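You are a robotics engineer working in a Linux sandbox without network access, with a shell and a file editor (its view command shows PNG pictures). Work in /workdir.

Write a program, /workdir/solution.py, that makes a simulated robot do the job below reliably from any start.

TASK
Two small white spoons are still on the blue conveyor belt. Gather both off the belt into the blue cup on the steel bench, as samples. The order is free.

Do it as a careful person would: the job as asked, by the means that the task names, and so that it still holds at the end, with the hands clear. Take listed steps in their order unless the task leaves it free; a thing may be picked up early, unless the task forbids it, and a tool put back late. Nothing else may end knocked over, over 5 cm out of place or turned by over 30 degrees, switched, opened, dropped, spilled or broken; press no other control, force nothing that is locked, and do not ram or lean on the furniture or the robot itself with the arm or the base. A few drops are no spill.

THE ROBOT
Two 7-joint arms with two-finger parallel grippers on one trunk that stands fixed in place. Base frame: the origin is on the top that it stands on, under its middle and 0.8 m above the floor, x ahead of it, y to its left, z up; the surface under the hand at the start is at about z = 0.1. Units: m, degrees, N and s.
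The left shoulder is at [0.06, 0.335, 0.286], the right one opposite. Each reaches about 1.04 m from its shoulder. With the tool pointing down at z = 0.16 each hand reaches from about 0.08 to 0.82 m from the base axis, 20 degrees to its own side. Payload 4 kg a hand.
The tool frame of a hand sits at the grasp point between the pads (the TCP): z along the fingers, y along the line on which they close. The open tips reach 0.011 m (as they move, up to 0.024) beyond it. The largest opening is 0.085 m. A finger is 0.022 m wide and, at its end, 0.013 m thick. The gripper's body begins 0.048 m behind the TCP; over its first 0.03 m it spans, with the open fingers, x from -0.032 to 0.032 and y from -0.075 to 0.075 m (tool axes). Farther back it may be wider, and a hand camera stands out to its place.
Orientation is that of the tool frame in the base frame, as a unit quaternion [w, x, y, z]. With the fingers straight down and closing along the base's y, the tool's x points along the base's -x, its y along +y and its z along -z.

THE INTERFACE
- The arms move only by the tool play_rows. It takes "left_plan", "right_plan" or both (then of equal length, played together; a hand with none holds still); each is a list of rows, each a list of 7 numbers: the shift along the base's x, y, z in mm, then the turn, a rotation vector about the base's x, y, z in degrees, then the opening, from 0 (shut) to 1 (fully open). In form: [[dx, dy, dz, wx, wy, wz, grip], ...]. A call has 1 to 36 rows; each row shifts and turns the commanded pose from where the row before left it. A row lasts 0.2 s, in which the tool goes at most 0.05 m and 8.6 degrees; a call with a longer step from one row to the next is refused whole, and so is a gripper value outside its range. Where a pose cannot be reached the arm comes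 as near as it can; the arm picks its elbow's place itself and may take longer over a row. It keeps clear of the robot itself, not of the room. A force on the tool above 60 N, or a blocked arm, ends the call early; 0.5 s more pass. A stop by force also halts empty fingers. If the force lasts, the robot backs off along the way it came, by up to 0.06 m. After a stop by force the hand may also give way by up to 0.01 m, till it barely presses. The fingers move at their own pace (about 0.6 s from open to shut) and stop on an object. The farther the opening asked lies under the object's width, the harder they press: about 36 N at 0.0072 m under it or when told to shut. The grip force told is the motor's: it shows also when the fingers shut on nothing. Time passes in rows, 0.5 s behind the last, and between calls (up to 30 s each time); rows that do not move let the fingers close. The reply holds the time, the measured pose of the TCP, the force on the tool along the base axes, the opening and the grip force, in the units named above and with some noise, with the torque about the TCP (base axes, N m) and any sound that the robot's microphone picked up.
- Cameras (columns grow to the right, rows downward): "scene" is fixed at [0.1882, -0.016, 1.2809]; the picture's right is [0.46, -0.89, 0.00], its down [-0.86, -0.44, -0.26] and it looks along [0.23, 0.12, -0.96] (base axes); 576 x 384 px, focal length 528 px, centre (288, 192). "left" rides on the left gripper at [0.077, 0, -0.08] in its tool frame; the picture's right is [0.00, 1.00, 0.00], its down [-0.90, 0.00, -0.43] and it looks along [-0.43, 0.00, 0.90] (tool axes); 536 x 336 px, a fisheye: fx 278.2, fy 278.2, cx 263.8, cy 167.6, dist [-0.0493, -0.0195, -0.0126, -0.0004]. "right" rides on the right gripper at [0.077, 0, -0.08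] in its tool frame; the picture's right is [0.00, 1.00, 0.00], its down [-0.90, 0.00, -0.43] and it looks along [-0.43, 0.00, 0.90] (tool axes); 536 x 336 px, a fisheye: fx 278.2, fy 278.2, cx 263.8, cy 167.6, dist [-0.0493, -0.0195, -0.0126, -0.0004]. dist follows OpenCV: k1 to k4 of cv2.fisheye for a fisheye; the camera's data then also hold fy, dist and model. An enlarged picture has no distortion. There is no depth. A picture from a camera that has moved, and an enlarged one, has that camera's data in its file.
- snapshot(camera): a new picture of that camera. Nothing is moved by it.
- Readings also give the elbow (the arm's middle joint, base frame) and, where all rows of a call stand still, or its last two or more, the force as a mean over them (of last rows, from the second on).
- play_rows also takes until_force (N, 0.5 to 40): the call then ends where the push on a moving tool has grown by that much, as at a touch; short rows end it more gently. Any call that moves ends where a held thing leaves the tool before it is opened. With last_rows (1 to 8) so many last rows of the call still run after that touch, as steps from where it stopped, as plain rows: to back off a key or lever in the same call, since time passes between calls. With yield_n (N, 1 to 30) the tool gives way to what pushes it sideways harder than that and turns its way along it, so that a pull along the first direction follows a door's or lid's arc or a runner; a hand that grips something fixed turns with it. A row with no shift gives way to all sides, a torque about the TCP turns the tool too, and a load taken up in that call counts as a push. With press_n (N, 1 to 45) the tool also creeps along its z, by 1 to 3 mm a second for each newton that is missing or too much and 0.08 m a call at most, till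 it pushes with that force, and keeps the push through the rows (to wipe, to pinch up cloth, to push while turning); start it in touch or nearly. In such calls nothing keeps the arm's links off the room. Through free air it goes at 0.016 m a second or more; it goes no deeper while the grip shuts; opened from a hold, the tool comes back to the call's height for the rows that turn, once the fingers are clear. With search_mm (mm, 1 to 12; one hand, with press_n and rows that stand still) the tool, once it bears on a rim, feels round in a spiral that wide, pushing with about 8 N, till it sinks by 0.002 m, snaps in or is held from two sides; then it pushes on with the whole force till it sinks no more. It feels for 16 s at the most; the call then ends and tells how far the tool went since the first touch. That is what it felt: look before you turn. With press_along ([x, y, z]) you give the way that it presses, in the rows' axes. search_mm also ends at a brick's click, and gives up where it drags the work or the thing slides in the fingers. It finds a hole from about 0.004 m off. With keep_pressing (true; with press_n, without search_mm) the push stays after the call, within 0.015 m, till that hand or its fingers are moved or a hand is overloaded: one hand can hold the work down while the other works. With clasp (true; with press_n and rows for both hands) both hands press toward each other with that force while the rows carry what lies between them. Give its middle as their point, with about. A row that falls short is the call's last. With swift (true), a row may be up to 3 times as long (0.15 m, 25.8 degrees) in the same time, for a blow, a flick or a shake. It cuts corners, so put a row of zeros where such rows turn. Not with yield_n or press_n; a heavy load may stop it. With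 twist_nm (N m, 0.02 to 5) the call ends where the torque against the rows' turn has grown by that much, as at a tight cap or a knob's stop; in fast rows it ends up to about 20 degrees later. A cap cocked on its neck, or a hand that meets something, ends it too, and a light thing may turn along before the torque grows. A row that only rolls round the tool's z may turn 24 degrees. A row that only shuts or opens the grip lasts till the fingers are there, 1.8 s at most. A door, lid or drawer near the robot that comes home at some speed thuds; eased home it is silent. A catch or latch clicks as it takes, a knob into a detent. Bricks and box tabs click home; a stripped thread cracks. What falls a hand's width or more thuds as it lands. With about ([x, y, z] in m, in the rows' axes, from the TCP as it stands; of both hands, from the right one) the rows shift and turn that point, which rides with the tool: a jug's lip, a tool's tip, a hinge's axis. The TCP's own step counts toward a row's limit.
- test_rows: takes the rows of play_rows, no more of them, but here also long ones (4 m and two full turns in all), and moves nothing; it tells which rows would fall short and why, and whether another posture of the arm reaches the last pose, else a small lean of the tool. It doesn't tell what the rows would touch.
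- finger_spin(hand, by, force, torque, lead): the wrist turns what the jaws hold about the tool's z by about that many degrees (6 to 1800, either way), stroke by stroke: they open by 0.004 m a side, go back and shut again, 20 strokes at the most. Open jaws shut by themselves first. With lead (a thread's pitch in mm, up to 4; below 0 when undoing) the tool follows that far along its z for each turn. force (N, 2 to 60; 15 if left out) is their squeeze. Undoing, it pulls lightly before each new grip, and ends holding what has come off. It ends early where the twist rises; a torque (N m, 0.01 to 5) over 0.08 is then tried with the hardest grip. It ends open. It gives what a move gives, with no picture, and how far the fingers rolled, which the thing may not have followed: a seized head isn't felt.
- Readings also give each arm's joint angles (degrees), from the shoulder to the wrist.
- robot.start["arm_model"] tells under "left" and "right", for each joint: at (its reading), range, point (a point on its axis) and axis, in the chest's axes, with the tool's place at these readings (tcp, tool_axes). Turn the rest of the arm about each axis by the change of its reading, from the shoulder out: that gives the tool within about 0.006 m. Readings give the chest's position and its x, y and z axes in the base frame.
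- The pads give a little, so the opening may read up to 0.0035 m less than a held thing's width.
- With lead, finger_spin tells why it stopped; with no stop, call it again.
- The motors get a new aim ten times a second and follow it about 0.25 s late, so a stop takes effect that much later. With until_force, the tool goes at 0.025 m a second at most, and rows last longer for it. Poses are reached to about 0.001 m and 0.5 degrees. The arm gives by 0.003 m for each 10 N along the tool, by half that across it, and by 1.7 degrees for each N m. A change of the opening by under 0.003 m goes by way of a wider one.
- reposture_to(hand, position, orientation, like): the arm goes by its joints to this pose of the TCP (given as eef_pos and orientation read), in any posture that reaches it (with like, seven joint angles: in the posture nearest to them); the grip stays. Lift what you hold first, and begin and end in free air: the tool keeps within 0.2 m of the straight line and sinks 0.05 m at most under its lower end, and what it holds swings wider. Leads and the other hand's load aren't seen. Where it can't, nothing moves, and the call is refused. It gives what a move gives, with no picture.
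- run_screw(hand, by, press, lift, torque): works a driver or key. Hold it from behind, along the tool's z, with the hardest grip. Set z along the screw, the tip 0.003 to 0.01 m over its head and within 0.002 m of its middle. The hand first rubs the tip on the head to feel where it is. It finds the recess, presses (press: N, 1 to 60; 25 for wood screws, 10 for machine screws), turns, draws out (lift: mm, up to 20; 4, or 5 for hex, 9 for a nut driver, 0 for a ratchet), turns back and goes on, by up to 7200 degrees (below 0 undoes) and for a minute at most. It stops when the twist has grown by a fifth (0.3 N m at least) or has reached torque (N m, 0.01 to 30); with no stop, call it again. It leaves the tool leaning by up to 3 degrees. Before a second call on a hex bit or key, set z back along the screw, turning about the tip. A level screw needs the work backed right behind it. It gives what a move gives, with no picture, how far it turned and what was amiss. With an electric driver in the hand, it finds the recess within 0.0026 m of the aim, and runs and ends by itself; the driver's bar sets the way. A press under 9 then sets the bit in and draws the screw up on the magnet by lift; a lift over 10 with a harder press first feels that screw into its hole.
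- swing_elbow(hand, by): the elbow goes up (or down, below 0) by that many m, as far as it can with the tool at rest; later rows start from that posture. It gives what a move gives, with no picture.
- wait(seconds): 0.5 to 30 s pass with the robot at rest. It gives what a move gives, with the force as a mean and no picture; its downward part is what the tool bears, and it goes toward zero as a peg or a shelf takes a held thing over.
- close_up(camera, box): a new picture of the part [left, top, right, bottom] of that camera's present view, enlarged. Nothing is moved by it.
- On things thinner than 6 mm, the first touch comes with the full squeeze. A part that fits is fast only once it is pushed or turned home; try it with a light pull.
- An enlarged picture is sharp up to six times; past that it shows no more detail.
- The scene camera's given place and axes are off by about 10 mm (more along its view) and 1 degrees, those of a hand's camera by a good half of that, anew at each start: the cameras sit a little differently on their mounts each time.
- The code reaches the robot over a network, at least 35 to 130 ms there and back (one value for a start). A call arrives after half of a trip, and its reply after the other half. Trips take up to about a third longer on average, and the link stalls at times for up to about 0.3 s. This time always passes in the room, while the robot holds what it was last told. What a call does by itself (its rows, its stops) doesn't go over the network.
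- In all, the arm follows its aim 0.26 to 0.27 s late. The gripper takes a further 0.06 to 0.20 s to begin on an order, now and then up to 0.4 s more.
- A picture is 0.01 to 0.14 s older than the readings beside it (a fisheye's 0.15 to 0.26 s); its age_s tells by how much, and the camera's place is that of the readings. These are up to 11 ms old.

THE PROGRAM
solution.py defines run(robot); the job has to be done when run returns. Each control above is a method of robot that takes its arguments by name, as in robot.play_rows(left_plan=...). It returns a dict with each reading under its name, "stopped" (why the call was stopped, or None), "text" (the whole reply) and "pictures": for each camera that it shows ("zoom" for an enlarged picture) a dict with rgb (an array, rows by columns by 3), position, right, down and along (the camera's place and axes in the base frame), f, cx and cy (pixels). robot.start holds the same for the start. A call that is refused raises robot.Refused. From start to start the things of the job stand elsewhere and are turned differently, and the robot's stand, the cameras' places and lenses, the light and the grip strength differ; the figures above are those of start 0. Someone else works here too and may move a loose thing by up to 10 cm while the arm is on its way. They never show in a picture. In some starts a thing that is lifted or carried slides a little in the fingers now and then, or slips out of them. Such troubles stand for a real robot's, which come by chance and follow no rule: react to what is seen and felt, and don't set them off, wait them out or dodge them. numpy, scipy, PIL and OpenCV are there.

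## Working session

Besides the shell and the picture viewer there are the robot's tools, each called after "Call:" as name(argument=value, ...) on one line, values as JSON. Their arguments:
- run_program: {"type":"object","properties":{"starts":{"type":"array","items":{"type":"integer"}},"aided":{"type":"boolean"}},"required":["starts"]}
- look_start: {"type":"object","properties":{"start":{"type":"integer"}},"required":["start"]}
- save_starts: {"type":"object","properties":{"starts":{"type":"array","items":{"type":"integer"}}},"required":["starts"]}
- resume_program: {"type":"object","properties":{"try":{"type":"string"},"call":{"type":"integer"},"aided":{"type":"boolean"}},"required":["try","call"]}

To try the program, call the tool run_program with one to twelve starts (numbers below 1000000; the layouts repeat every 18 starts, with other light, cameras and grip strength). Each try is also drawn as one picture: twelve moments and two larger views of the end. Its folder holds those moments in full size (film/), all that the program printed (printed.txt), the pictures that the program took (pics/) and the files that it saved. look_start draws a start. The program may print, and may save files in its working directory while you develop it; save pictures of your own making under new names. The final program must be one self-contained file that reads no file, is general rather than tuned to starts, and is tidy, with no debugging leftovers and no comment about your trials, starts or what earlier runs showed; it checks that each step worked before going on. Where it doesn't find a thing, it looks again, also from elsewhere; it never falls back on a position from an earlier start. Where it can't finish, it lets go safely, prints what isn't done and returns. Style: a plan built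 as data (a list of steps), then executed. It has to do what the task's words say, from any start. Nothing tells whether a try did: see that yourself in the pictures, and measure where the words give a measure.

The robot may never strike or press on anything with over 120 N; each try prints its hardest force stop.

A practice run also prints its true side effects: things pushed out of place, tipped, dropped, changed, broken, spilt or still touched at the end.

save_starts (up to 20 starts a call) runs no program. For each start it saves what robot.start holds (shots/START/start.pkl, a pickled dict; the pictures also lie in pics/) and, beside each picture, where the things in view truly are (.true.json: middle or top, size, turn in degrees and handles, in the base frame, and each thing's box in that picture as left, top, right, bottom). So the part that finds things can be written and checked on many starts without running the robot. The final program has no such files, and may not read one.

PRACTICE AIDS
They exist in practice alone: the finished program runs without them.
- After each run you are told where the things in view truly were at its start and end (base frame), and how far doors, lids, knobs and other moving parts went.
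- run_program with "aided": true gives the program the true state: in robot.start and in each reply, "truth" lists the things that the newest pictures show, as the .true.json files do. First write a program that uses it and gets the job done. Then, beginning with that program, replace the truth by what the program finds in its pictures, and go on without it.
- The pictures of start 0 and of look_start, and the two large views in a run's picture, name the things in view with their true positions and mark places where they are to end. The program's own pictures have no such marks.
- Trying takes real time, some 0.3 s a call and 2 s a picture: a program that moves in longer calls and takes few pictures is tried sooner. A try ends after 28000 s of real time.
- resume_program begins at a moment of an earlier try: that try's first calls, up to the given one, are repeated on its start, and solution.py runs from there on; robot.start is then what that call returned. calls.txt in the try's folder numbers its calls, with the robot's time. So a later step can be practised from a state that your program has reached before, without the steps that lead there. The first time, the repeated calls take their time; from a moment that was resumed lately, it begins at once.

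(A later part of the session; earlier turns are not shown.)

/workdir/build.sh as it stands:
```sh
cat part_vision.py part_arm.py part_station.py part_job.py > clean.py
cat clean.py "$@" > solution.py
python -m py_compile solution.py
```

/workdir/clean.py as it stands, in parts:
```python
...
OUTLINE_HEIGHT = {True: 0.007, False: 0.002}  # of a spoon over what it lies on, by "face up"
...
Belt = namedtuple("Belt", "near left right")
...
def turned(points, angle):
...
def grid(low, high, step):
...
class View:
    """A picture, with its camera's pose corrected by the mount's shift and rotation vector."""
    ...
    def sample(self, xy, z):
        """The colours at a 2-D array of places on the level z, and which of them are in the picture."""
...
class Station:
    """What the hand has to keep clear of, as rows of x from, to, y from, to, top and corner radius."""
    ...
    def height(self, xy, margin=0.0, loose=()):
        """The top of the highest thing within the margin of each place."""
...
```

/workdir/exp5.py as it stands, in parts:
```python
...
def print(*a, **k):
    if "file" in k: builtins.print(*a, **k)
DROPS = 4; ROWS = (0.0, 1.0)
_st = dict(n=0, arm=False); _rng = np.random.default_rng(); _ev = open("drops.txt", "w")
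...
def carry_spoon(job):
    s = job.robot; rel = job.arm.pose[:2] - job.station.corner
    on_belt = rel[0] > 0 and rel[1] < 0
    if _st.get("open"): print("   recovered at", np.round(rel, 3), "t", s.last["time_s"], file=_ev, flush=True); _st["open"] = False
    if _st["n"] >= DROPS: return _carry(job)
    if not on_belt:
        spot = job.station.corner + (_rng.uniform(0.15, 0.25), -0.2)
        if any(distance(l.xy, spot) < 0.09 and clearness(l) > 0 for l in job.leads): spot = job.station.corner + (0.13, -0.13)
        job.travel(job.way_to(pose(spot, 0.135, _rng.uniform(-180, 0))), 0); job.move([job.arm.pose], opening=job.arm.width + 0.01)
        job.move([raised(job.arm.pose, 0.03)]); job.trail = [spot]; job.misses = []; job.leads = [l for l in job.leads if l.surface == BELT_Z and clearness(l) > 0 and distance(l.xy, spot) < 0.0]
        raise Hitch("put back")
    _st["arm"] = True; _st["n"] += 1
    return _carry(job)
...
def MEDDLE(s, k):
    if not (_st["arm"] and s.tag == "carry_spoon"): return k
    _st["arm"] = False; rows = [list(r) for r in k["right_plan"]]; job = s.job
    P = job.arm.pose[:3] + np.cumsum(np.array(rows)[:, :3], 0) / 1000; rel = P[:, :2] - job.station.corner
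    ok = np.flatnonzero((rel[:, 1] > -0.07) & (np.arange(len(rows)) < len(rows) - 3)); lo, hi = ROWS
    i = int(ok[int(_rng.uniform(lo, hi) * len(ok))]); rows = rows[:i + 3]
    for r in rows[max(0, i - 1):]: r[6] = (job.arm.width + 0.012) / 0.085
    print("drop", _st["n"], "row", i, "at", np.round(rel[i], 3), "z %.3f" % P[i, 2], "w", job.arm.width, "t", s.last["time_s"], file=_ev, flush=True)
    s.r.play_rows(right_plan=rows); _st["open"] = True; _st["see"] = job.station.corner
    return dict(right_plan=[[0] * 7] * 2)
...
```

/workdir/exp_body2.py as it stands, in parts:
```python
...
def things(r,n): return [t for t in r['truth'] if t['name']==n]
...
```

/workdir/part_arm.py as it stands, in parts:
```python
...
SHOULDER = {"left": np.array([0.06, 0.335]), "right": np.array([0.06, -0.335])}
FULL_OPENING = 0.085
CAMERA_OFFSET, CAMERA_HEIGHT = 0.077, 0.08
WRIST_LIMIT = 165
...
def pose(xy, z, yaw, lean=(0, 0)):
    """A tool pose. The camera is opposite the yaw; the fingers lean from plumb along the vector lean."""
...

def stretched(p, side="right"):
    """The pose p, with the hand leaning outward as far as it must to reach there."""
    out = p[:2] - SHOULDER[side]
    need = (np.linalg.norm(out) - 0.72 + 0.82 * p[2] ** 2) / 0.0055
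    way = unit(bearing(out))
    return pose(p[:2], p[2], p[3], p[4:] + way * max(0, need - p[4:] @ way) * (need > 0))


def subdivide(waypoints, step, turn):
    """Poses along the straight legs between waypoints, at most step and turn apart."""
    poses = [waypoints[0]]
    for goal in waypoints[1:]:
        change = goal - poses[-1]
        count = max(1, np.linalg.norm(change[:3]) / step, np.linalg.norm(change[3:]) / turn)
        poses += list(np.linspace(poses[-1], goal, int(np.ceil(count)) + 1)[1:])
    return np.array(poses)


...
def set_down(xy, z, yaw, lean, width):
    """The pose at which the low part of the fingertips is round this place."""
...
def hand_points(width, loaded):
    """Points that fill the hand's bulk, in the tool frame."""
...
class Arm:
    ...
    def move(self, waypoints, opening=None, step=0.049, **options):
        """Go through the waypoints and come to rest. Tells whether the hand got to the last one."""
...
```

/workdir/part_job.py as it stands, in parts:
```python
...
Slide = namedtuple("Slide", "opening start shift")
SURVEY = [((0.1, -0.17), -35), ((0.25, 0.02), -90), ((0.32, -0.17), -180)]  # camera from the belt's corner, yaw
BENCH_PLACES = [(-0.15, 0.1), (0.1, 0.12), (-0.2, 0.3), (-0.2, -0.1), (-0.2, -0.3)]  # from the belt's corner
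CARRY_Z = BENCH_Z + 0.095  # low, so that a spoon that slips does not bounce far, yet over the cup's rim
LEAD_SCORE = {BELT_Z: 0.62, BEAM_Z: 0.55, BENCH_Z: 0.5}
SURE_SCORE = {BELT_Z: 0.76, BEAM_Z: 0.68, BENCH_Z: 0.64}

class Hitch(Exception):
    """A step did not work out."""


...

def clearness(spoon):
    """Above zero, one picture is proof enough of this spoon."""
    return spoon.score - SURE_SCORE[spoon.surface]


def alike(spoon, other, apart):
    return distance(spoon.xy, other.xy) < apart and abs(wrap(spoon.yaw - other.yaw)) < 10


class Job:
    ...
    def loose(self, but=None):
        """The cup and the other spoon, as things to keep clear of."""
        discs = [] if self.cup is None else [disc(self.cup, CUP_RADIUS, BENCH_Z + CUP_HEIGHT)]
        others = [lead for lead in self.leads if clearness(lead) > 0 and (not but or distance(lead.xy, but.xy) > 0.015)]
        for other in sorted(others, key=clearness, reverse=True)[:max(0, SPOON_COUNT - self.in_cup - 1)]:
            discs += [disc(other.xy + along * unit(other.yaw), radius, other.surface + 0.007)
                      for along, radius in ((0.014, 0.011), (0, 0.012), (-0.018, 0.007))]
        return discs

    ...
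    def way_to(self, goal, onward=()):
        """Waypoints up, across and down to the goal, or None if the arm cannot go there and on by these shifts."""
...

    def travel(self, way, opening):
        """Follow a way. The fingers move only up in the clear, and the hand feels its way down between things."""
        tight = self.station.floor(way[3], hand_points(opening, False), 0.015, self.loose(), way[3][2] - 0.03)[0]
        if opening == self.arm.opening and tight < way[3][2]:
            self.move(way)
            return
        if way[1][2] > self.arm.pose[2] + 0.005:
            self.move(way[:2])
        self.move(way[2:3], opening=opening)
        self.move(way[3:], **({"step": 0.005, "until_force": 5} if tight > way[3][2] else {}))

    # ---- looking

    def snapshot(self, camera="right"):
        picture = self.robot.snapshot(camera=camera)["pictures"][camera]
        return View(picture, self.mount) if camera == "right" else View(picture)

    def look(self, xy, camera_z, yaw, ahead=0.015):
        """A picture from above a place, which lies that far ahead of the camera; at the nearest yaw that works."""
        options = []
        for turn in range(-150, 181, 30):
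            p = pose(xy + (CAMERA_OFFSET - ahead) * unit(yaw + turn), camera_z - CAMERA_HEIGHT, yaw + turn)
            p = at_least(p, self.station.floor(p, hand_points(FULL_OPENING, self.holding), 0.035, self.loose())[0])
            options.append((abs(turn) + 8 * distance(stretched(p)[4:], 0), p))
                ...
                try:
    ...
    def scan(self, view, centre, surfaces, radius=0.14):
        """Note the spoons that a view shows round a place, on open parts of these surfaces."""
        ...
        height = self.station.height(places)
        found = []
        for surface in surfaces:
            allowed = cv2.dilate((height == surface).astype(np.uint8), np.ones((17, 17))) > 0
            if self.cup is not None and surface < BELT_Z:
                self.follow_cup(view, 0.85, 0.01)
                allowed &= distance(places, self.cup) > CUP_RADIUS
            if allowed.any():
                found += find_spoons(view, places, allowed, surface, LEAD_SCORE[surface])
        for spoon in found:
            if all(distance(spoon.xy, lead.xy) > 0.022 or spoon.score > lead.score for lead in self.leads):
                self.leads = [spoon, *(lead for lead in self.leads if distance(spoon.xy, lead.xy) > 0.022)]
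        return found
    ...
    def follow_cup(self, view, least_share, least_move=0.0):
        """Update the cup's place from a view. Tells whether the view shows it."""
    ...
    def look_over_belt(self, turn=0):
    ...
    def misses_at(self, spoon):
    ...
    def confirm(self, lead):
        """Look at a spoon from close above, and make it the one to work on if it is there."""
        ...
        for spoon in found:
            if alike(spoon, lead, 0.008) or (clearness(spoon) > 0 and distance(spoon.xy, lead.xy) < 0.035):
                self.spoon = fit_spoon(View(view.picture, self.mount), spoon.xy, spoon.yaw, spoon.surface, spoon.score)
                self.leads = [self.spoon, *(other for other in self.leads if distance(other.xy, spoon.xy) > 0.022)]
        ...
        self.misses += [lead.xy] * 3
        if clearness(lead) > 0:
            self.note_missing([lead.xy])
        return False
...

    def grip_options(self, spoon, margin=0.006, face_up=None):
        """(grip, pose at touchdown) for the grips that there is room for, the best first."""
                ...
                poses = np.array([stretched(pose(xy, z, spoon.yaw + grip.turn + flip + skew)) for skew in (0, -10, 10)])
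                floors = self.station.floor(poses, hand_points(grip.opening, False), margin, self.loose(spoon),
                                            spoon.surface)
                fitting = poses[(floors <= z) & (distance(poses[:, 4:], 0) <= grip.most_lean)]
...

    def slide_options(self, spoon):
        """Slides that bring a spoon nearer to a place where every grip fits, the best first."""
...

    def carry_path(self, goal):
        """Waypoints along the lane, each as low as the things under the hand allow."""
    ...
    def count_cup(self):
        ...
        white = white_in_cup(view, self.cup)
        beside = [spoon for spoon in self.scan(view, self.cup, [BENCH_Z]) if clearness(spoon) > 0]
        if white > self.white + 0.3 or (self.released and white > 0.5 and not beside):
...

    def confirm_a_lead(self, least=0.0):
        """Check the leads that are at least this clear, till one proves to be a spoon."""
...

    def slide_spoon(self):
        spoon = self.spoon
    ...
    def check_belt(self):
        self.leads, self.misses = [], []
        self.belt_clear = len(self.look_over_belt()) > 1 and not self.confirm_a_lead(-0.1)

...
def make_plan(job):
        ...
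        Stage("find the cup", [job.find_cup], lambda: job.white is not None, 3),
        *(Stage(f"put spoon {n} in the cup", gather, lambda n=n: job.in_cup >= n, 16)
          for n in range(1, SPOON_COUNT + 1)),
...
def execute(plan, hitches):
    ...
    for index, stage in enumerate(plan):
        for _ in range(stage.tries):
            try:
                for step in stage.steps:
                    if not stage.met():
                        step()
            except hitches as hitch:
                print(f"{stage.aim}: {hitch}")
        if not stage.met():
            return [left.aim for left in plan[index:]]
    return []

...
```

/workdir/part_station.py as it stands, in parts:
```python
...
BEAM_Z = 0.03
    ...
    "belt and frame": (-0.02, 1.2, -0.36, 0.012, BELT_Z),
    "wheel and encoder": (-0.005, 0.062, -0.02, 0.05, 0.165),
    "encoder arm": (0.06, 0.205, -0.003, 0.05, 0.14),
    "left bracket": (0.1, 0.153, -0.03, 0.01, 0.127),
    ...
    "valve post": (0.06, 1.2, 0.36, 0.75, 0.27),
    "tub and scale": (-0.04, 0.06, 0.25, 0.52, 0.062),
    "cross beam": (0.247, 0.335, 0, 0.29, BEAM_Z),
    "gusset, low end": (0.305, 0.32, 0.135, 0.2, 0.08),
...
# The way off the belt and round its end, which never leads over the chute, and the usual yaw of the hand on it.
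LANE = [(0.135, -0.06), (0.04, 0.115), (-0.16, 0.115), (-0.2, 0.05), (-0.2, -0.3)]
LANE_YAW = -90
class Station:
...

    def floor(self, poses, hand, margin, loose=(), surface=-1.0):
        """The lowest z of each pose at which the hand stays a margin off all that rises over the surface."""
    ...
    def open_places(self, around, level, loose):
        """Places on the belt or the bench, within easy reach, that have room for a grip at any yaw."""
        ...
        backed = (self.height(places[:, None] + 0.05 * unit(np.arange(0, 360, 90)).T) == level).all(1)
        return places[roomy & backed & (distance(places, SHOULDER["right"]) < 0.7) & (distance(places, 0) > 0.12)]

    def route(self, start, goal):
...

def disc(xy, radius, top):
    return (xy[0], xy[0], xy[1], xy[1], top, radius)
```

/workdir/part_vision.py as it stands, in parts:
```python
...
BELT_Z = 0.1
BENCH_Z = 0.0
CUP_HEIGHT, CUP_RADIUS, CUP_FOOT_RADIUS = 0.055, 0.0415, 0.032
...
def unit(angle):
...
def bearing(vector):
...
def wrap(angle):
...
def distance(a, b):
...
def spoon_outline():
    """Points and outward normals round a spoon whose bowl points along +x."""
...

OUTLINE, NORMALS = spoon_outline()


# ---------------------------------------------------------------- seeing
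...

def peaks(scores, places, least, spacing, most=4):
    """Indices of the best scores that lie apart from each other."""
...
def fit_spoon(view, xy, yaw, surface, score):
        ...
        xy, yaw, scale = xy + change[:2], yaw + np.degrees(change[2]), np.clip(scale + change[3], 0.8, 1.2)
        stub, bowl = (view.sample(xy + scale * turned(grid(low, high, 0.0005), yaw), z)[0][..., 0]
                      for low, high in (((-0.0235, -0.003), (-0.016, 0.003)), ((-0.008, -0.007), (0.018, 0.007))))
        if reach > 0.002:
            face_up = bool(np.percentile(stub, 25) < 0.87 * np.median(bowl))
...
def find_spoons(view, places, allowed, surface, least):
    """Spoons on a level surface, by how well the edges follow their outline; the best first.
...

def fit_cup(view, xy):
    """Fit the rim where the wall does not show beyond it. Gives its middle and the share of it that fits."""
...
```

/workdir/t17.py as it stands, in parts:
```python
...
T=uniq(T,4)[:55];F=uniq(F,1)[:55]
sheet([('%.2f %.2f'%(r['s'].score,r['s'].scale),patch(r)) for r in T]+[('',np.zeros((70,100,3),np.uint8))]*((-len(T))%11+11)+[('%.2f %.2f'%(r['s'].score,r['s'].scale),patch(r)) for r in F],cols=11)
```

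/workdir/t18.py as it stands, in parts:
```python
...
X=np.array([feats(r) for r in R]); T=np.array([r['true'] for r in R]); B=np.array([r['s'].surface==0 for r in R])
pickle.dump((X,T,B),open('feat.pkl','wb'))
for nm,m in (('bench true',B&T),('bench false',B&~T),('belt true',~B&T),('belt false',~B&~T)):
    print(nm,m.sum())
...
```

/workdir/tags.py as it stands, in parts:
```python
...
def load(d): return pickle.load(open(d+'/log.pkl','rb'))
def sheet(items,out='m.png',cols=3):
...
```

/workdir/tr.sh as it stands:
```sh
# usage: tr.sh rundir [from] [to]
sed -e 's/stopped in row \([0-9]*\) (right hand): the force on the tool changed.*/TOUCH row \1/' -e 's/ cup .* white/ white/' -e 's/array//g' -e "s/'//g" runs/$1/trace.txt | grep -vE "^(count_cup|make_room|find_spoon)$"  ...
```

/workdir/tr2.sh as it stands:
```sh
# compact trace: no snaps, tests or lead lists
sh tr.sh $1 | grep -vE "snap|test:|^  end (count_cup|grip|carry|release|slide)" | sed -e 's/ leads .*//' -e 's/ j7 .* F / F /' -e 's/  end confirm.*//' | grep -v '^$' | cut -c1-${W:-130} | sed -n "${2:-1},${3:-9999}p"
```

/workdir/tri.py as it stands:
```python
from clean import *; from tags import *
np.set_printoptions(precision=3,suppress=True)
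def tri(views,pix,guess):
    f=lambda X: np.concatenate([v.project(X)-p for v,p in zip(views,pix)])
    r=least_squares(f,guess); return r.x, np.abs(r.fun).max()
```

View /workdir/m.png

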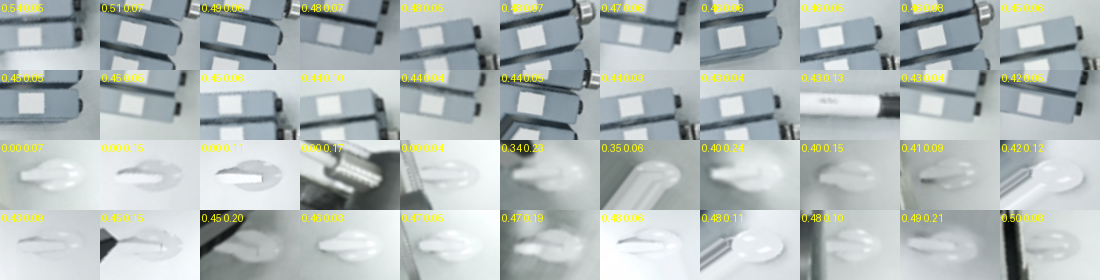

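```bash
cd /workdir && python - <<'E'
import pickle,numpy as np
from clean import *; from tags import *
np.set_printoptions(precision=2,suppress=True,linewidth=200)
X,T,B=pickle.load(open('feat.pkl','rb')); sc,cr,ra,ev,pa,sl,h,d=X.T
R=pickle.load(open('det1.pkl','rb')); st=Station(Belt(0,0,-0.344))
def vis(r):
    s=r['s']; o=View(r['pic'],r['mount']).origin-[*(s.xy-r['rel']),0]; ray=np.linspace([*r['rel'],s.surface+0.004],o,30)[1:]
    return (st.height(ray[:,:2])<ray[:,2]).all() and r['rel'][1]<0.37
V=np.array([vis(r) for r in R]); print('true hidden',(~V&T).sum(),[np.round(R[i]['rel'],2).tolist() for i in np.flatnonzero(~V&T)][:40:3])
for nm,v in (('a',sc*cr*(ev>0.76)*V),('b',sc*cr*(ev>0.76)*V*(abs(sl-0.99)<0.11))):
    print(nm)
    for n,m in (('bench true',B&T&V),('bench true close',B&T&V&(d<0.07)),('bench false',B&~T),('belt true',~B&T),('belt false',~B&~T)): print('  ',n,m.sum(),np.percentile(v[m],[0,2,5,10,25,50,75,90,98,100]), np.sort(v[m])[-12:] if 'false' in n else '')
def patch(r):
    s=r['s']; v=View(r['pic'],r['mount']); P=s.xy+turned(grid((-0.04,-0.028),(0.04,0.028),0.0008),s.yaw)
    return v.sample(P,s.surface+OUTLINE_HEIGHT[s.face_up])[0].astype(np.uint8).transpose(1,0,2).copy()
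a=[i for i in np.argsort(-v) if not T[i]][:22]
sheet([('%.2f %.2f'%(v[i],d[i]),patch(R[i])) for i in a],cols=11)
print([np.round(R[i]['rel'],2).tolist() for i in a])
E
```

```text
true hidden 1 [[-0.01, 0.05]]
a
   bench true 192 [0.   0.4  0.45 0.5  0.62 0.74 0.79 0.84 0.87 0.87] 
   bench true close 81 [0.35 0.46 0.48 0.57 0.69 0.77 0.8  0.85 0.87 0.87] 
   bench false 926 [0.   0.   0.   0.   0.   0.   0.   0.08 0.28 0.48] [0.32 0.32 0.33 0.33 0.34 0.34 0.37 0.4  0.42 0.45 0.46 0.48]
   belt true 76 [0.58 0.61 0.7  0.72 0.8  0.89 0.93 0.93 0.95 0.95] 
   belt false 59 [0.   0.   0.   0.   0.   0.   0.13 0.26 0.35 0.36] [0.18 0.2  0.2  0.22 0.24 0.25 0.3  0.3  0.31 0.31 0.36 0.36]
b
   bench true 192 [0.   0.4  0.45 0.5  0.62 0.74 0.79 0.84 0.87 0.87] 
   bench true close 81 [0.35 0.46 0.48 0.57 0.69 0.77 0.8  0.85 0.87 0.87] 
   bench false 926 [0.   0.   0.   0.   0.   0.   0.   0.07 0.28 0.48] [0.31 0.32 0.33 0.33 0.34 0.34 0.37 0.4  0.42 0.45 0.46 0.48]
   belt true 76 [0.58 0.61 0.7  0.72 0.8  0.89 0.93 0.93 0.95 0.95] 
   belt false 59 [0.   0.   0.   0.   0.   0.   0.12 0.24 0.31 0.36] [0.17 0.18 0.2  0.2  0.22 0.24 0.25 0.3  0.3  0.31 0.31 0.36]
[[0.17, 0.18], [0.18, 0.17], [0.17, 0.17], [0.19, 0.17], [0.16, 0.17], [0.16, 0.16], [0.11, -0.28], [0.17, 0.09], [-0.3, 0.17], [0.15, 0.09], [-0.22, 0.35], [-0.24, 0.27], [0.18, 0.21], [0.18, 0.24], [0.11, -0.1], [0.04, 0.05], [0.13, -0.23], [-0.02, 0.04], [0.1, -0.29], [0.13, -0.22], [0.17, 0.09], [-0.37, 0.32]]
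```

View /workdir/m.png

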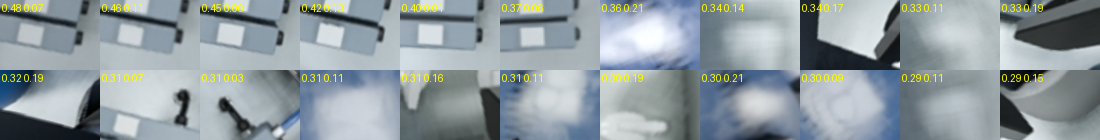

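```bash
cd /workdir && sh tr.sh 017_start7 | grep -E "^confirm|HITCH|^slide|^grip|^carry|end confirm" | sed -e 's/  end confirm.*leads \[\([^,]*\).*/   -> \1/' -e 's/confirm (((*\[/confirm /' | cut -c1-80 | tr '\n' '|' | sed 's/|confirm/\nconfirm/g' | cut -c1-200 | awk 'NR<16 || /slide|grip/' | head -50; sh tr2.sh 017_start7 | grep -A14 "^slide" | tail -52 | head -34
```

```text
confirm  0.572, -0.536]), 287, 0.1, 0.92)|   -> 0.567 -0.536 287 z0.1 U 0.94|grip_spoon|carry_spoon|  HITCH the spoon slipped out of the fingers
confirm  0.591, -0.39 ]), 22, 0.1, 0.91)|   -> 0.587 -0.387 21 z0.1 D 0.93] white 0.0 in 0|grip_spoon|carry_spoon|  HITCH the spoon slipped out of the fingers
confirm  0.402, -0.224]), 109, 0.0, 0.72)|   -> 0.402 -0.225 109 z0 D 0.87|slide_spoon|  HITCH the spoon lies where the fingers cannot get at it
confirm  0.402, -0.225]), 109, 0.0, 0.87)|   -> 0.403 -0.224 108 z0 D 0.82|slide_spoon|  HITCH the spoon lies where the fingers cannot get at it
confirm  0.337, -0.241]), 94, 0.0, 0.79)|   -> 0.337 -0.242 95 z0 D 0.75|slide_spoon|  HITCH the spoon lies where the fingers cannot get at it
confirm  0.337, -0.242]), 96, 0.0, 0.75)|   -> 0.337 -0.241 95 z0 D 0.65|slide_spoon|  HITCH the spoon lies where the fingers cannot get at it
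confirm  0.403, -0.224]), 108, 0.0, 0.82)|   -> 0.403 -0.224 109 z0 D 0.72|slide_spoon|  HITCH the spoon lies where the fingers cannot get at it
confirm  0.338, -0.24 ]), 95, 0.0, 0.77)|   -> 0.403 -0.224 109 z0 D 0.72
confirm  0.512, -0.115]), 260, 0.0, 0.62)|   -> 0.502 -0.201 276 z0 D 0.58
confirm  0.485, -0.135]), 272, 0.0, 0.64)|   -> 0.494 -0.130 267 z0 D 0.58
confirm  0.403, -0.135]), 281, 0.0, 0.63)|   -> 0.524 -0.127 102 z0 U 0.53
confirm  0.467, -0.615]), 181, 0.1, 0.68)|   -> 0.268 -0.211 160 z0 D 0.52
confirm  0.502, -0.201]), 277, 0.0, 0.58)|   -> 0.268 -0.211 160 z0 D 0.52
confirm  0.361, -0.207]), 171, 0.0, 0.54)|   -> 0.441 -0.149 350 z0 D 0.52
confirm  0.441, -0.149]), 351, 0.0, 0.52)|   -> 0.422 -0.206 322 z0 D 0.55
confirm  0.378, -0.249]), 188, 0.0, 0.56)|   -> 0.402 -0.225 109 z0 D 0.70|slide_spoon|  HITCH the spoon lies where the fingers cannot get at it
confirm  0.422, -0.206]), 322, 0.0, 0.55)|   -> 0.403 -0.224 108 z0 D 0.87|slide_spoon|  HITCH the spoon lies where the fingers cannot get at it
confirm  0.422, -0.202]), 323, 0.0, 0.58)|   -> 0.403 -0.225 108 z0 D 0.85|slide_spoon|  HITCH the spoon lies where the fingers cannot get at it
confirm  0.361, -0.244]), 283, 0.0, 0.52)|   -> 0.338 -0.242 95 z0 D 0.80|slide_spoon|  HITCH the spoon lies where the fingers cannot get at it
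confirm  0.403, -0.223]), 109, 0.0, 0.86)|   -> 0.402 -0.225 109 z0 D 0.83|slide_spoon|  HITCH the spoon lies where the fingers cannot get at it
confirm  0.338, -0.242]), 96, 0.0, 0.8)|   -> 0.336 -0.242 94 z0 D 0.77|slide_spoon|  HITCH the spoon lies where the fingers cannot get at it
confirm  0.402, -0.225]), 109, 0.0, 0.83)|   -> 0.402 -0.225 108 z0 D 0.87|slide_spoon|  HITCH the spoon lies where the fingers cannot get at it
confirm  0.338, -0.242]), 95, 0.0, 0.86)|   -> 0.337 -0.242 96 z0 D 0.78|slide_spoon|  HITCH the spoon lies where the fingers cannot get at it
confirm  0.402, -0.225]), 109, 0.0, 0.87)|   -> 0.403 -0.224 108 z0 D 0.83|slide_spoon|  HITCH the spoon lies where the fingers cannot get at it
confirm  0.338, -0.241]), 95, 0.0, 0.78)|   -> 0.337 -0.241 96 z0 D 0.75|slide_spoon|  HITCH the spoon lies where the fingers cannot get at it
confirm  0.497, -0.116]), 262, 0.0, 0.6)|   -> 0.499 -0.119 261 z0 D 0.58|slide_spoon|  HITCH the spoon lies where the fingers cannot get at it
confirm  0.318, -0.258]), 272, 0.0, 0.52)|   -> 0.336 -0.243 97 z0 D 0.70|slide_spoon|  HITCH the spoon lies where the fingers cannot get at it
confirm  0.402, -0.225]), 109, 0.0, 0.88)|   -> 0.400 -0.223 108 z0 D 0.56|slide_spoon
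confirm  0.366, -0.205]), 108, 0.0, 0.56)|   -> 0.358 -0.202 108 z0 D 0.64|  HITCH the spoon did not slide along with the fingers
confirm  0.359, -0.204]), 109, 0.0, 0.76)|   -> 0.358 -0.205 109 z0 D 0.78|slide_spoon
confirm  0.339, -0.172]), 109, 0.0, 0.78)|   -> 0.337 -0.168 109 z0 D 0.88|slide_spoon
confirm  0.287, -0.168]), 110, 0.0, 0.88)|   -> 0.293 -0.168 91 z0 D 0.87|grip_spoon
confirm  0.532, -0.494]), 173, 0.1, 0.88)|   -> 0.532 -0.494 173 z0.1 D 0.94] white 0.0 in 0|grip_spoon|carry_spoon|  HITCH the spoon slipped out of the fingers
confirm  0.329, -0.103]), 340, 0.0, 0.82)|   -> 0.329 -0.102 336 z0 U 0.78|grip_spoon|carry_spoon|
   1142.8 r n9 [0.3173, -0.1441, 0.2274] w 0.0848 F [0.3, 0.6, -0.6]  
   1146.9 r n10 [0.4353, -0.3022, 0.2307] w 0.0848 F [0.0, 0.7, 0.7]  
   1152.3 r n7 [0.496, -0.3769, 0.2308] w 0.0848 F [0.0, 0.3, 0.0]  
   1158.0 r n7 [0.5786, -0.4081, 0.2294] w 0.0848 F [-0.8, 0.0, 0.4]  
   1164.8 r n14 [0.2632, -0.1034, 0.2297] w 0.0848 F [-0.5, -0.5, -0.7]  
   1170.0 r n15 [0.5292, -0.4859, 0.2251] w 0.0848 F [-0.1, 0.2, -0.1]  
   1173.6 r n9 [0.4758, -0.5326, 0.3032] w 0.0848 F [-0.2, 0.0, -0.3]  
   1180.1 r n10 [0.5894, -0.3514, 0.2961] w 0.0848 F [0.4, 0.1, -0.2]  
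   1188.0 r n16 [0.5819, -0.4655, 0.3053] w 0.0848 F [-0.4, 0.0, -0.2]  
confirm (([ 0.296, -0.248]), -1, 0.0, 0.54)
--
slide_spoon
   1241.3 r n4 [0.3797, -0.2087, 0.219] w 0.0848 F [0.4, 1.2, -0.3]  
   1245.5 r n18 [0.3999, -0.2209, 0.2183] w 0.0 F [-0.2, -0.5, -0.4]  
   1253.3 r n36 [0.4039, -0.2175, 0.0519] w 0.0 F [-0.4, 0.1, -0.3] {until_force: 5} 
   1255.6 r n11 [0.4032, -0.2182, 0.0314] w 0.0 F [-0.9, 0.0, 0.5] {until_force: 3} TOUCH row 9
   1258.5 r n12 [0.3634, -0.1966, 0.0312] w 0.0 F [1.5, -1.4, 3.3] {press_n: 4} 
   1259.9 r n4 [0.3633, -0.1973, 0.0455] w 0.0 F [0.3, 0.3, 0.5]  
confirm (([ 0.366, -0.205]), 108, 0.0, 0.56)
   1262.2 r n8 [0.3621, -0.1955, 0.2114] w 0.0 F [-0.5, -0.5, -0.1]  
   1268.3 r n28 [0.3824, -0.1827, 0.2101] w 0.0852 F [-0.5, -0.7, -0.5]  
   1269.5 r n3 [0.3802, -0.1826, 0.2122] w 0.0852 F [1.0, -0.4, 1.2]  
  HITCH the spoon did not slide along with the fingers
   1278.6 r n36 [0.3793, -0.2121, 0.2288] w 0.0852 F [0.8, -0.4, 1.2]  
   1279.6 r n2 [0.3792, -0.2121, 0.2286] w 0.0852 F [0.3, -0.9, -0.3]  
confirm (([ 0.359, -0.204]), 109, 0.0, 0.76)
--
slide_spoon
   1291.5 r n10 [0.3577, -0.2013, 0.2098] w 0.0 F [0.9, 0.6, 0.2]  
   1299.1 r n35 [0.3581, -0.2013, 0.049] w 0.0 F [0.2, 0.1, 0.2] {until_force: 5} 
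   1301.2 r n11 [0.3578, -0.2016, 0.0322] w 0.0 F [0.6, 0.0, 1.2] {until_force: 3} TOUCH row 8
   1304.0 r n11 [0.3354, -0.1635, 0.0318] w 0.0 F [1.4, -1.0, 4.9] {press_n: 4} 
   1305.3 r n4 [0.3344, -0.1638, 0.0446] w 0.0 F [-0.3, -0.3, -0.1]  
confirm (([ 0.339, -0.172]), 109, 0.0, 0.78)
```

```bash
cd /workdir && python - <<'E'
from tri import *
L=load('runs/015_start6'); m=np.array([-0.0023,0.0028,-0.0037,-0.0006,-0.0042,0.0008]); c=np.array([0.292,0.055])
V=[View(p,m) for p in pickle.load(open('runs/016_start6/views.pkl','rb'))]
def ortho(v,z,lo=(-0.12,-0.06),hi=(0.25,0.1),st=0.00065):
    P=grid(c+lo,c+hi,st); rgb,seen=v.sample(P,z); a=(rgb*seen[...,None]).astype(np.uint8).transpose(1,0,2)[::-1].copy()
    for x in np.arange(-0.1,hi[0],0.05):
        u=int(round((x-lo[0])/st)); a[::4,u]=(255,0,0); cv2.putText(a,'%.2f'%x,(u+1,a.shape[0]-3),0,0.33,(255,255,0))
    for y in np.arange(-0.05,hi[1],0.025):
        w=a.shape[0]-1-int(round((y-lo[1])/st)); a[w,::4]=(255,0,0); cv2.putText(a,'%.3f'%y,(1,w-2),0,0.33,(255,255,0))
    return a
vs=[V[5],V[4],View(pic(L[3]),m),View(pic(L[23]),m)]
sheet([(str(np.round(v.origin-[*c,0],2)),ortho(v,0.132)) for v in vs],cols=2)
E
```

```text
(no output)
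```

View /workdir/m.png

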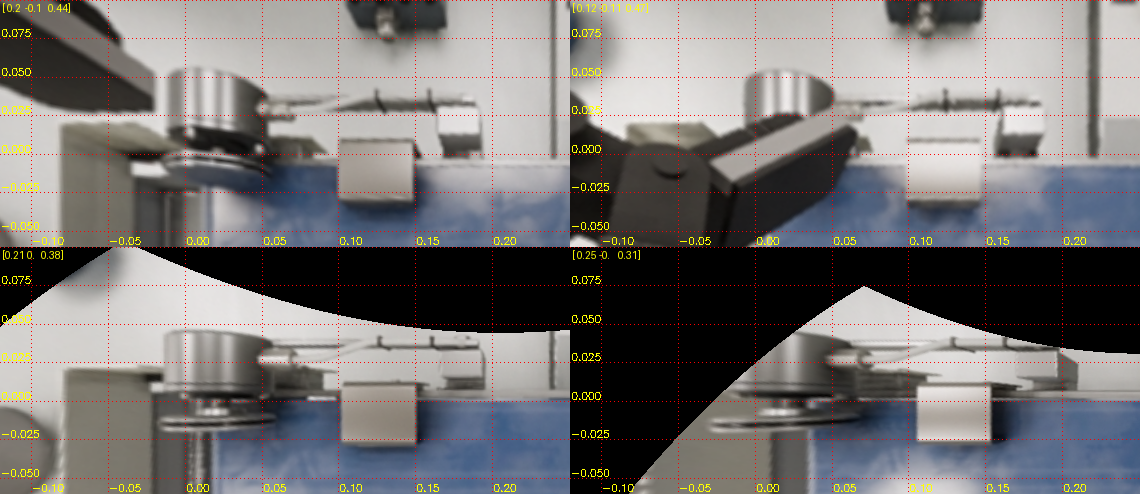

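```bash
cd /workdir && cat > ed.py <<'E'
def sub(f,a,b):
    s=open(f).read(); assert s.count(a)==1,(f,a,s.count(a)); open(f,'w').write(s.replace(a,b))
def between(f,a,b,new):
    s=open(f).read(); assert s.count(a)==1,(f,a,s.count(a)); i=s.index(a); j=s.index(b,i+1); open(f,'w').write(s[:i]+new+s[j:])
V,A,S,J='part_vision.py','part_arm.py','part_station.py','part_job.py'
E
python - <<'E'
from ed import *
sub(V,'least, spacing, most=4)','least, spacing, most=6)')
sub(V,'''def fit_cup(view, xy):''','''def likeness(view, spoon):
    """The share of the outline that has a crisp edge, unlike a reflection; zero if the bowl is not evenly white."""
    z = spoon.surface + OUTLINE_HEIGHT[spoon.face_up]
    offsets = np.arange(-0.006, 0.0061, 0.0005)
    profiles = spoon.scale * OUTLINE[:, None] + offsets[:, None] * NORMALS[:, None]
    rim, bowl = (view.sample(spoon.xy + turned(points, spoon.yaw), z)[0] for points in (profiles, spoon.scale * BOWL))
    grey = cv2.blur(rim[..., :2].mean(-1), (1, 5))
    steps, middles = np.abs(grey[:, 3:] - grey[:, :-3]), (offsets[3:] + offsets[:-3]) / 2
    crisp = steps[:, np.abs(middles) < 0.0014].max(1) > 1.8 * steps[:, middles > 0.0035].mean(1) + 1
    return crisp.mean() * (np.percentile(bowl.min(-1), 5) > 0.76 * np.percentile(bowl.max(-1), 80))


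def fit_cup(view, xy):''')
sub(V,'''OUTLINE, NORMALS = spoon_outline()
''','''OUTLINE, NORMALS = spoon_outline()
STUB, BOWL = grid((-0.0235, -0.003), (-0.016, 0.003), 0.0005), grid((-0.008, -0.007), (0.018, 0.007), 0.0005)
''')
between(V,'        stub, bowl = (view.sample','        if reach > 0.002','''        stub, bowl = (view.sample(xy + scale * turned(part, yaw), z)[0][..., 0] for part in (STUB, BOWL))
''')
between(A,'def stretched(','def subdivide','''def stretched(p, side="right"):
    """The pose p, with the hand leaning as far as it must to reach there: outward if far, inward if near."""
    out = p[:2] - SHOULDER[side]
    radius, way = np.linalg.norm(out), unit(bearing(out))
    outward = np.clip(p[4:] @ way, (radius - FAR_REACH + 0.82 * p[2] ** 2) / 0.0055, (radius - NEAR_REACH) / 0.0055)
    return pose(p[:2], p[2], p[3], p[4:] + way * (outward - p[4:] @ way))


''')
sub(A,'FULL_OPENING = 0.085\n','NEAR_REACH, FAR_REACH = 0.18, 0.72  # of an upright hand, from its shoulder\nFULL_OPENING = 0.085\n')
sub(S,'(-0.005, 0.062, -0.02, 0.05, 0.165)','(-0.005, 0.06, -0.02, 0.046, 0.165)')
sub(S,'(0.06, 0.205, -0.003, 0.05, 0.14)','(0.06, 0.202, -0.003, 0.041, 0.14)')
sub(S,'''    "tub and scale": (-0.04, 0.06, 0.25, 0.52, 0.062),
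''','''    "tub": (-0.04, 0.06, 0.25, 0.37, 0.062),
    "scale, sample tray and small things": (-0.6, 0.06, 0.37, 0.9, 0.05),
''')
sub(S,'LANE = [(0.135, -0.06), (0.04, 0.115), (-0.16, 0.115), (-0.2, 0.05), (-0.2, -0.3)]','LANE = [(0.135, -0.06), (0.025, 0.135), (-0.14, 0.135), (-0.21, 0.05), (-0.21, -0.3)]')
sub(S,'''    def floor(self''','''    def hides(self, spoon, camera):
        """Whether a fitting stands in the line of sight to a spoon."""
        line = np.linspace([*spoon.xy, spoon.surface + 0.004], camera, 80)
        return (self.height(line[:, :2], 0.003) > line[:, 2]).any()

    def floor(self''')
sub(S,'''        return places[roomy & backed & (distance(places, SHOULDER["right"]) < 0.7) & (distance(places, 0) > 0.12)]
''','''        return places[roomy & backed & handy(places)]
''')
sub(S,'''def disc(xy, radius, top):''','''def handy(places):
    """Whether an upright right hand gets to these places with ease, away from the robot's middle post."""
    radius = distance(places, SHOULDER["right"])
    return (NEAR_REACH + 0.05 < radius) & (radius < FAR_REACH - 0.02) & (distance(places, 0) > 0.12)


def disc(xy, radius, top):''')

between(J,'LEAD_SCORE = {','class Hitch','''LEAD_SCORE, FAIR_SCORE, SURE_SCORE = 0.35, 0.43, 0.54  # worth a look; proof in two pictures; proof in one


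''')
between(J,'def clearness(','def alike(','''class Lost(Hitch):
    """Trying again would not help."""


''')
sub(J,'''if clearness(lead) > 0 and (not but or distance(lead.xy, but.xy) > 0.015)]
        for other in sorted(others, key=clearness, reverse=True)[''','''if lead.score > SURE_SCORE and not (but and distance(lead.xy, but.xy) < 0.015)]
        for other in sorted(others, key=lambda lead: -lead.score)[''')
between(J,'    def travel(','    # ---- looking','''    def travel(self, way, opening):
        """Follow a way. The fingers move only up in the clear, and the hand feels its way down between things."""
        goal = way[3]
        near = self.station.floor(goal, hand_points(opening, False), 0.015, self.loose(self.spoon), goal[2] - 0.045)[0]
        tight = near > goal[2] or goal[2] < CARRY_Z
        if opening == self.arm.opening and not tight:
            self.move(way)
            return
        if way[1][2] > self.arm.pose[2] + 0.005:
            self.move(way[:2])
        self.move(way[2:3], opening=opening)
        self.move(way[3:], **({"step": 0.005, "until_force": 5} if tight else {}))

''')
between(J,'        found = []\n        for surface in surfaces','        for spoon in found:\n            if all(','''        found = []
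        for surface in surfaces:
            allowed = height == surface
            if self.cup is not None and surface < BELT_Z:
                self.follow_cup(view, 0.85, 0.01)
                allowed &= distance(places, self.cup) > CUP_RADIUS
            if allowed.any():
                found += [spoon._replace(score=spoon.score * likeness(view, spoon))
                          for spoon in find_spoons(view, places, allowed, surface, 0.45)]
        found = [spoon for spoon in found if spoon.score > LEAD_SCORE and not self.station.hides(spoon, view.origin)]
''')
sub(J,'''            if alike(spoon, lead, 0.008) or (clearness(spoon) > 0 and distance(spoon.xy, lead.xy) < 0.035):
''','''            needed = FAIR_SCORE if alike(spoon, lead, 0.008) and lead.score > FAIR_SCORE else SURE_SCORE
            if spoon.score > needed and distance(spoon.xy, lead.xy) < 0.035:
''')
sub(J,'''        if clearness(lead) > 0:
            self.note_missing''','''        if lead.score > SURE_SCORE:
            self.note_missing''')
between(J,'    def slide_options(','    def carry_path','''    def troubles_along(self, spoon, lengths):
        """By heading, after each length that the spoon is free to slide: how far it is from being fit to grip."""
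        loose, level = self.loose(spoon), BELT_Z if spoon.surface == BELT_Z else BENCH_Z
        targets = self.station.open_places(spoon.xy, level, loose)
        troubles = {}
        for heading in range(0, 360, 15):
            track = spoon.xy + lengths[:, None] * unit(heading)
            under = self.station.height(track[:, None] + 0.011 * unit(np.arange(0, 360, 45)).T, 0, loose)
            free = np.cumprod(((level <= under) & (under <= spoon.surface)).all(1)) > 0
            troubles[heading] = np.array([
                0 if handy(xy) and self.grip_options(spoon._replace(xy=xy, surface=top), 0.012, loose=loose)
                else 0.03 + distance(xy, targets).min(initial=1) for xy, top in zip(track[free], under[free].max(1))])
        return troubles, 0.03 + distance(spoon.xy, targets).min(initial=1)

    def slide_options(self, spoon):
        """Slides that bring a spoon to where a grip fits, or nearer to it; the best first."""
        loose, lengths = self.loose(spoon), np.arange(0.015, 0.2, 0.015)
        troubles, present = self.troubles_along(spoon, lengths)
        options = []

        def consider(xy, opening, yaw, lean, headings, most, penalty):
            hand = hand_points(opening, False)
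            start = set_down(xy, spoon.surface + (0 if opening else 0.006), yaw, lean, opening)
            if opening and abs(start[4:] @ unit(yaw + 90)) > 3:
                return
            if self.station.floor(start, hand, 0.004, loose, spoon.surface)[0] > start[2]:
                return
            for heading in headings:
                left = troubles[heading % 360][:most]
                if left.min(initial=9) < present - 0.01:
                    shifts = (lengths[:len(left), None] + 0.012) * np.pad(unit(heading), (0, 4))
                    free = np.cumprod(self.station.floor(start + shifts, hand, 0.004, loose, spoon.surface) <= start[2])
                    costs = np.where((free > 0) & (left < present - 0.01), left + 0.1 * lengths[:len(left)], 9)
                    if costs.min() < 9:
                        extra = penalty + 0.0006 * distance(lean, 0) + 0.00005 * abs(wrap(yaw - LANE_YAW))
                        options.append((costs.min() + extra, Slide(opening, start, shifts[costs.argmin()])))

        for yaw, tilt in product(range(0, 360, 15), (0, -15, 15, -30, 30)):
            span = 2 * np.abs(turned(OUTLINE, spoon.yaw) @ unit(yaw + 90)).max()
            consider(spoon.xy, span + 0.014, yaw, tilt * unit(yaw), (yaw - 90, yaw + 90), len(lengths), 0)
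        leans = [(0, 0), *(size * unit(way) for size in (15, 28, 40) for way in range(0, 360, 45))]
        for along, yaw, lean in product((0, 0.012, -0.012), range(0, 360, 30), leans):
            consider(spoon.xy + along * unit(spoon.yaw), 0, yaw, lean, range(0, 360, 30), 2,
                     2 * abs(along) + (-0.3 if self.misses_at(spoon) % 2 else 0.03))
        return [slide for _, slide in sorted(options, key=lambda option: option[0])]

''')
sub(J,'def grip_options(self, spoon, margin=0.006, face_up=None):','def grip_options(self, spoon, margin=0.006, face_up=None, loose=None):')
sub(J,'''        options = []
        for rank, grip''','''        options, loose = [], self.loose(spoon) if loose is None else loose
        for rank, grip''')
sub(J,'''margin, self.loose(spoon),
                                            spoon.surface)''','''margin, loose, spoon.surface)''')
sub(J,'''[BENCH_Z]) if clearness(spoon) > 0]''','''[BENCH_Z]) if spoon.score > SURE_SCORE]''')
between(J,'    def confirm_a_lead(','    def slide_spoon(','''    def confirm_a_lead(self, least):
        """Check the leads with at least this score, till one proves to be a spoon."""
        for _ in range(5):
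            leads = [lead for lead in self.leads if lead.score > least and self.misses_at(lead) <= 3 + 2 * self.searches]
            if leads and self.confirm(min(leads, key=lambda lead: (self.misses_at(lead) // 2,
                                                                   not self.grip_options(lead, 0.015), -lead.score))):
                return True
        return False

    def search(self, places, turn):
        for place in places:
            if view := self.look(place, 0.31, LANE_YAW + turn, ahead=0.06):
                self.scan(view, place, [BELT_Z, BEAM_Z, BENCH_Z], 0.15)
            if self.confirm_a_lead(FAIR_SCORE):
                return True
        return False

    def find_spoon(self):
        """Go to a spoon already seen; else search where one went missing, then the belt, then the bench."""
        if self.holding or self.confirm_a_lead(SURE_SCORE):
            return
        if self.searches >= len(SEARCH_TURNS):
            raise Lost("no spoon that the hand can get at was found")
        turn = SEARCH_TURNS[self.searches]
        if self.search(self.trail[:8], turn):
            return
        self.look_over_belt(turn / 2)
        if not (self.confirm_a_lead(FAIR_SCORE) or self.search(self.station.corner + BENCH_PLACES, turn)
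                or self.confirm_a_lead(LEAD_SCORE)):
            self.searches, self.cup_in_doubt = self.searches + 1, True
            raise Hitch("no spoon was found outside the cup")

''')
sub(J,'not self.confirm_a_lead(-0.1)','not self.confirm_a_lead(FAIR_SCORE)')
sub(J,'''BENCH_PLACES = [(-0.15, 0.1), (0.1, 0.12), (-0.2, 0.3), (-0.2, -0.1), (-0.2, -0.3)]  # from the belt's corner
''','''BENCH_PLACES = [(-0.05, 0.1), (0.15, 0.1), (-0.12, 0.27), (-0.25, 0.13), (-0.22, -0.07), (-0.22, -0.27)]  # likewise
SEARCH_TURNS = (0, 180, 60, -60)  # of the hand, so that each round of a search sees from elsewhere
''')
sub(J,'''        for _ in range(stage.tries):
            try:
                for step in stage.steps:
                    if not stage.met():
                        step()
            except hitches as hitch:
                print(f"{stage.aim}: {hitch}")
''','''        for _ in range(stage.tries):
            try:
                for step in stage.steps:
                    if not stage.met():
                        step()
            except hitches as hitch:
                print(f"{stage.aim}: {hitch}")
                if isinstance(hitch, Lost):
                    break
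''')
sub(J,'lambda n=n: job.in_cup >= n, 16)','lambda n=n: job.in_cup >= n, 24)')
sub('exp5.py','clearness(l) > 0 for l in job.leads)','l.score > 0.54 for l in job.leads)')
sub('exp5.py',"job.leads = [l for l in job.leads if l.surface == BELT_Z and clearness(l) > 0 and distance(l.xy, spot) < 0.0]","job.leads = []; job.searches = 0")
sub('exp5.py',"job.way_to(pose(spot, 0.135, _rng.uniform(-180, 0)))","job.way_to(pose(spot, 0.135, _rng.uniform(-180, 0))) or job.way_to(pose(spot, 0.135, -90)) or job.way_to(pose(spot, 0.135, job.arm.pose[3]))")
sub('exp5.py','np.round(rel[i], 3), "z %.3f" % P[i, 2]','np.round(rel[max(0,i-2)], 3), "z %.3f" % P[max(0,i-2), 2]')
sub('exp5.py','(rel[:, 1] > -0.07)','(rel[:, 1] > 0.0)')
E
grep -n clearness part_*.py; sh build.sh harness.py && sed -i 's/^xs=.*/xs=np.arange(-0.12,0.32,0.04); ys=np.array([0.2,0.16,0.1,0.075,0.06,0.05,0.04,-0.02,-0.04])/' t15.py && time OMP_NUM_THREADS=1 timeout 570 python t15.py
```

```text
        -12   -8   -4    0    4    8   12   16   20   24   28
 20.0  ...1 ...1 ...1 1121 2212 #### #### #### 2253 #### xxxx
 16.0  ..1. .... .... .... .3.1 #### #### #### ..4. #### xxxx
 10.0  .... .... ..1. 1111 1111 1.11 ..23 ..11 1.22 #### ...2
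  7.5  ..2. 1111 1121 1121 2222 2122 3333 3333 2131 #### ..21
  6.0  1111 1111 1111 2##2 x### 3#33 3#33 3#33 2#33 #### ..33
  5.0  1111 1111 2222 #### #### #### #### #### #### #### 1.xx
  4.0  1111 2##2 x##2 #### #### #### #### #### #### #### 1153
 -2.0  #### #### #### #### #### ###3 #### #### 1##1 ..1. ....
 -4.0  #### #### #### #222 1121 1121 #### 11#1 ..1. ..1. ....
real	8m21.270s
user	16m16.438s
sys	0m4.043s
```

```bash
cd /workdir && sed -i 's/^DROPS = 4/DROPS = 5/' exp5.py && sh build.sh harness.py exp5.py && cat > rep2.sh <<'E'
for d in runs/$1_start*; do echo == $d; [ -f $d/drops.txt ] && cut -c1-130 $d/drops.txt | awk '/^drop|recovered/{n=0;print;next} n++<3' ; grep HITCH $d/trace.txt | cut -c9-100 | uniq | sort | uniq -c; done
E
```

```text
(no output)
```

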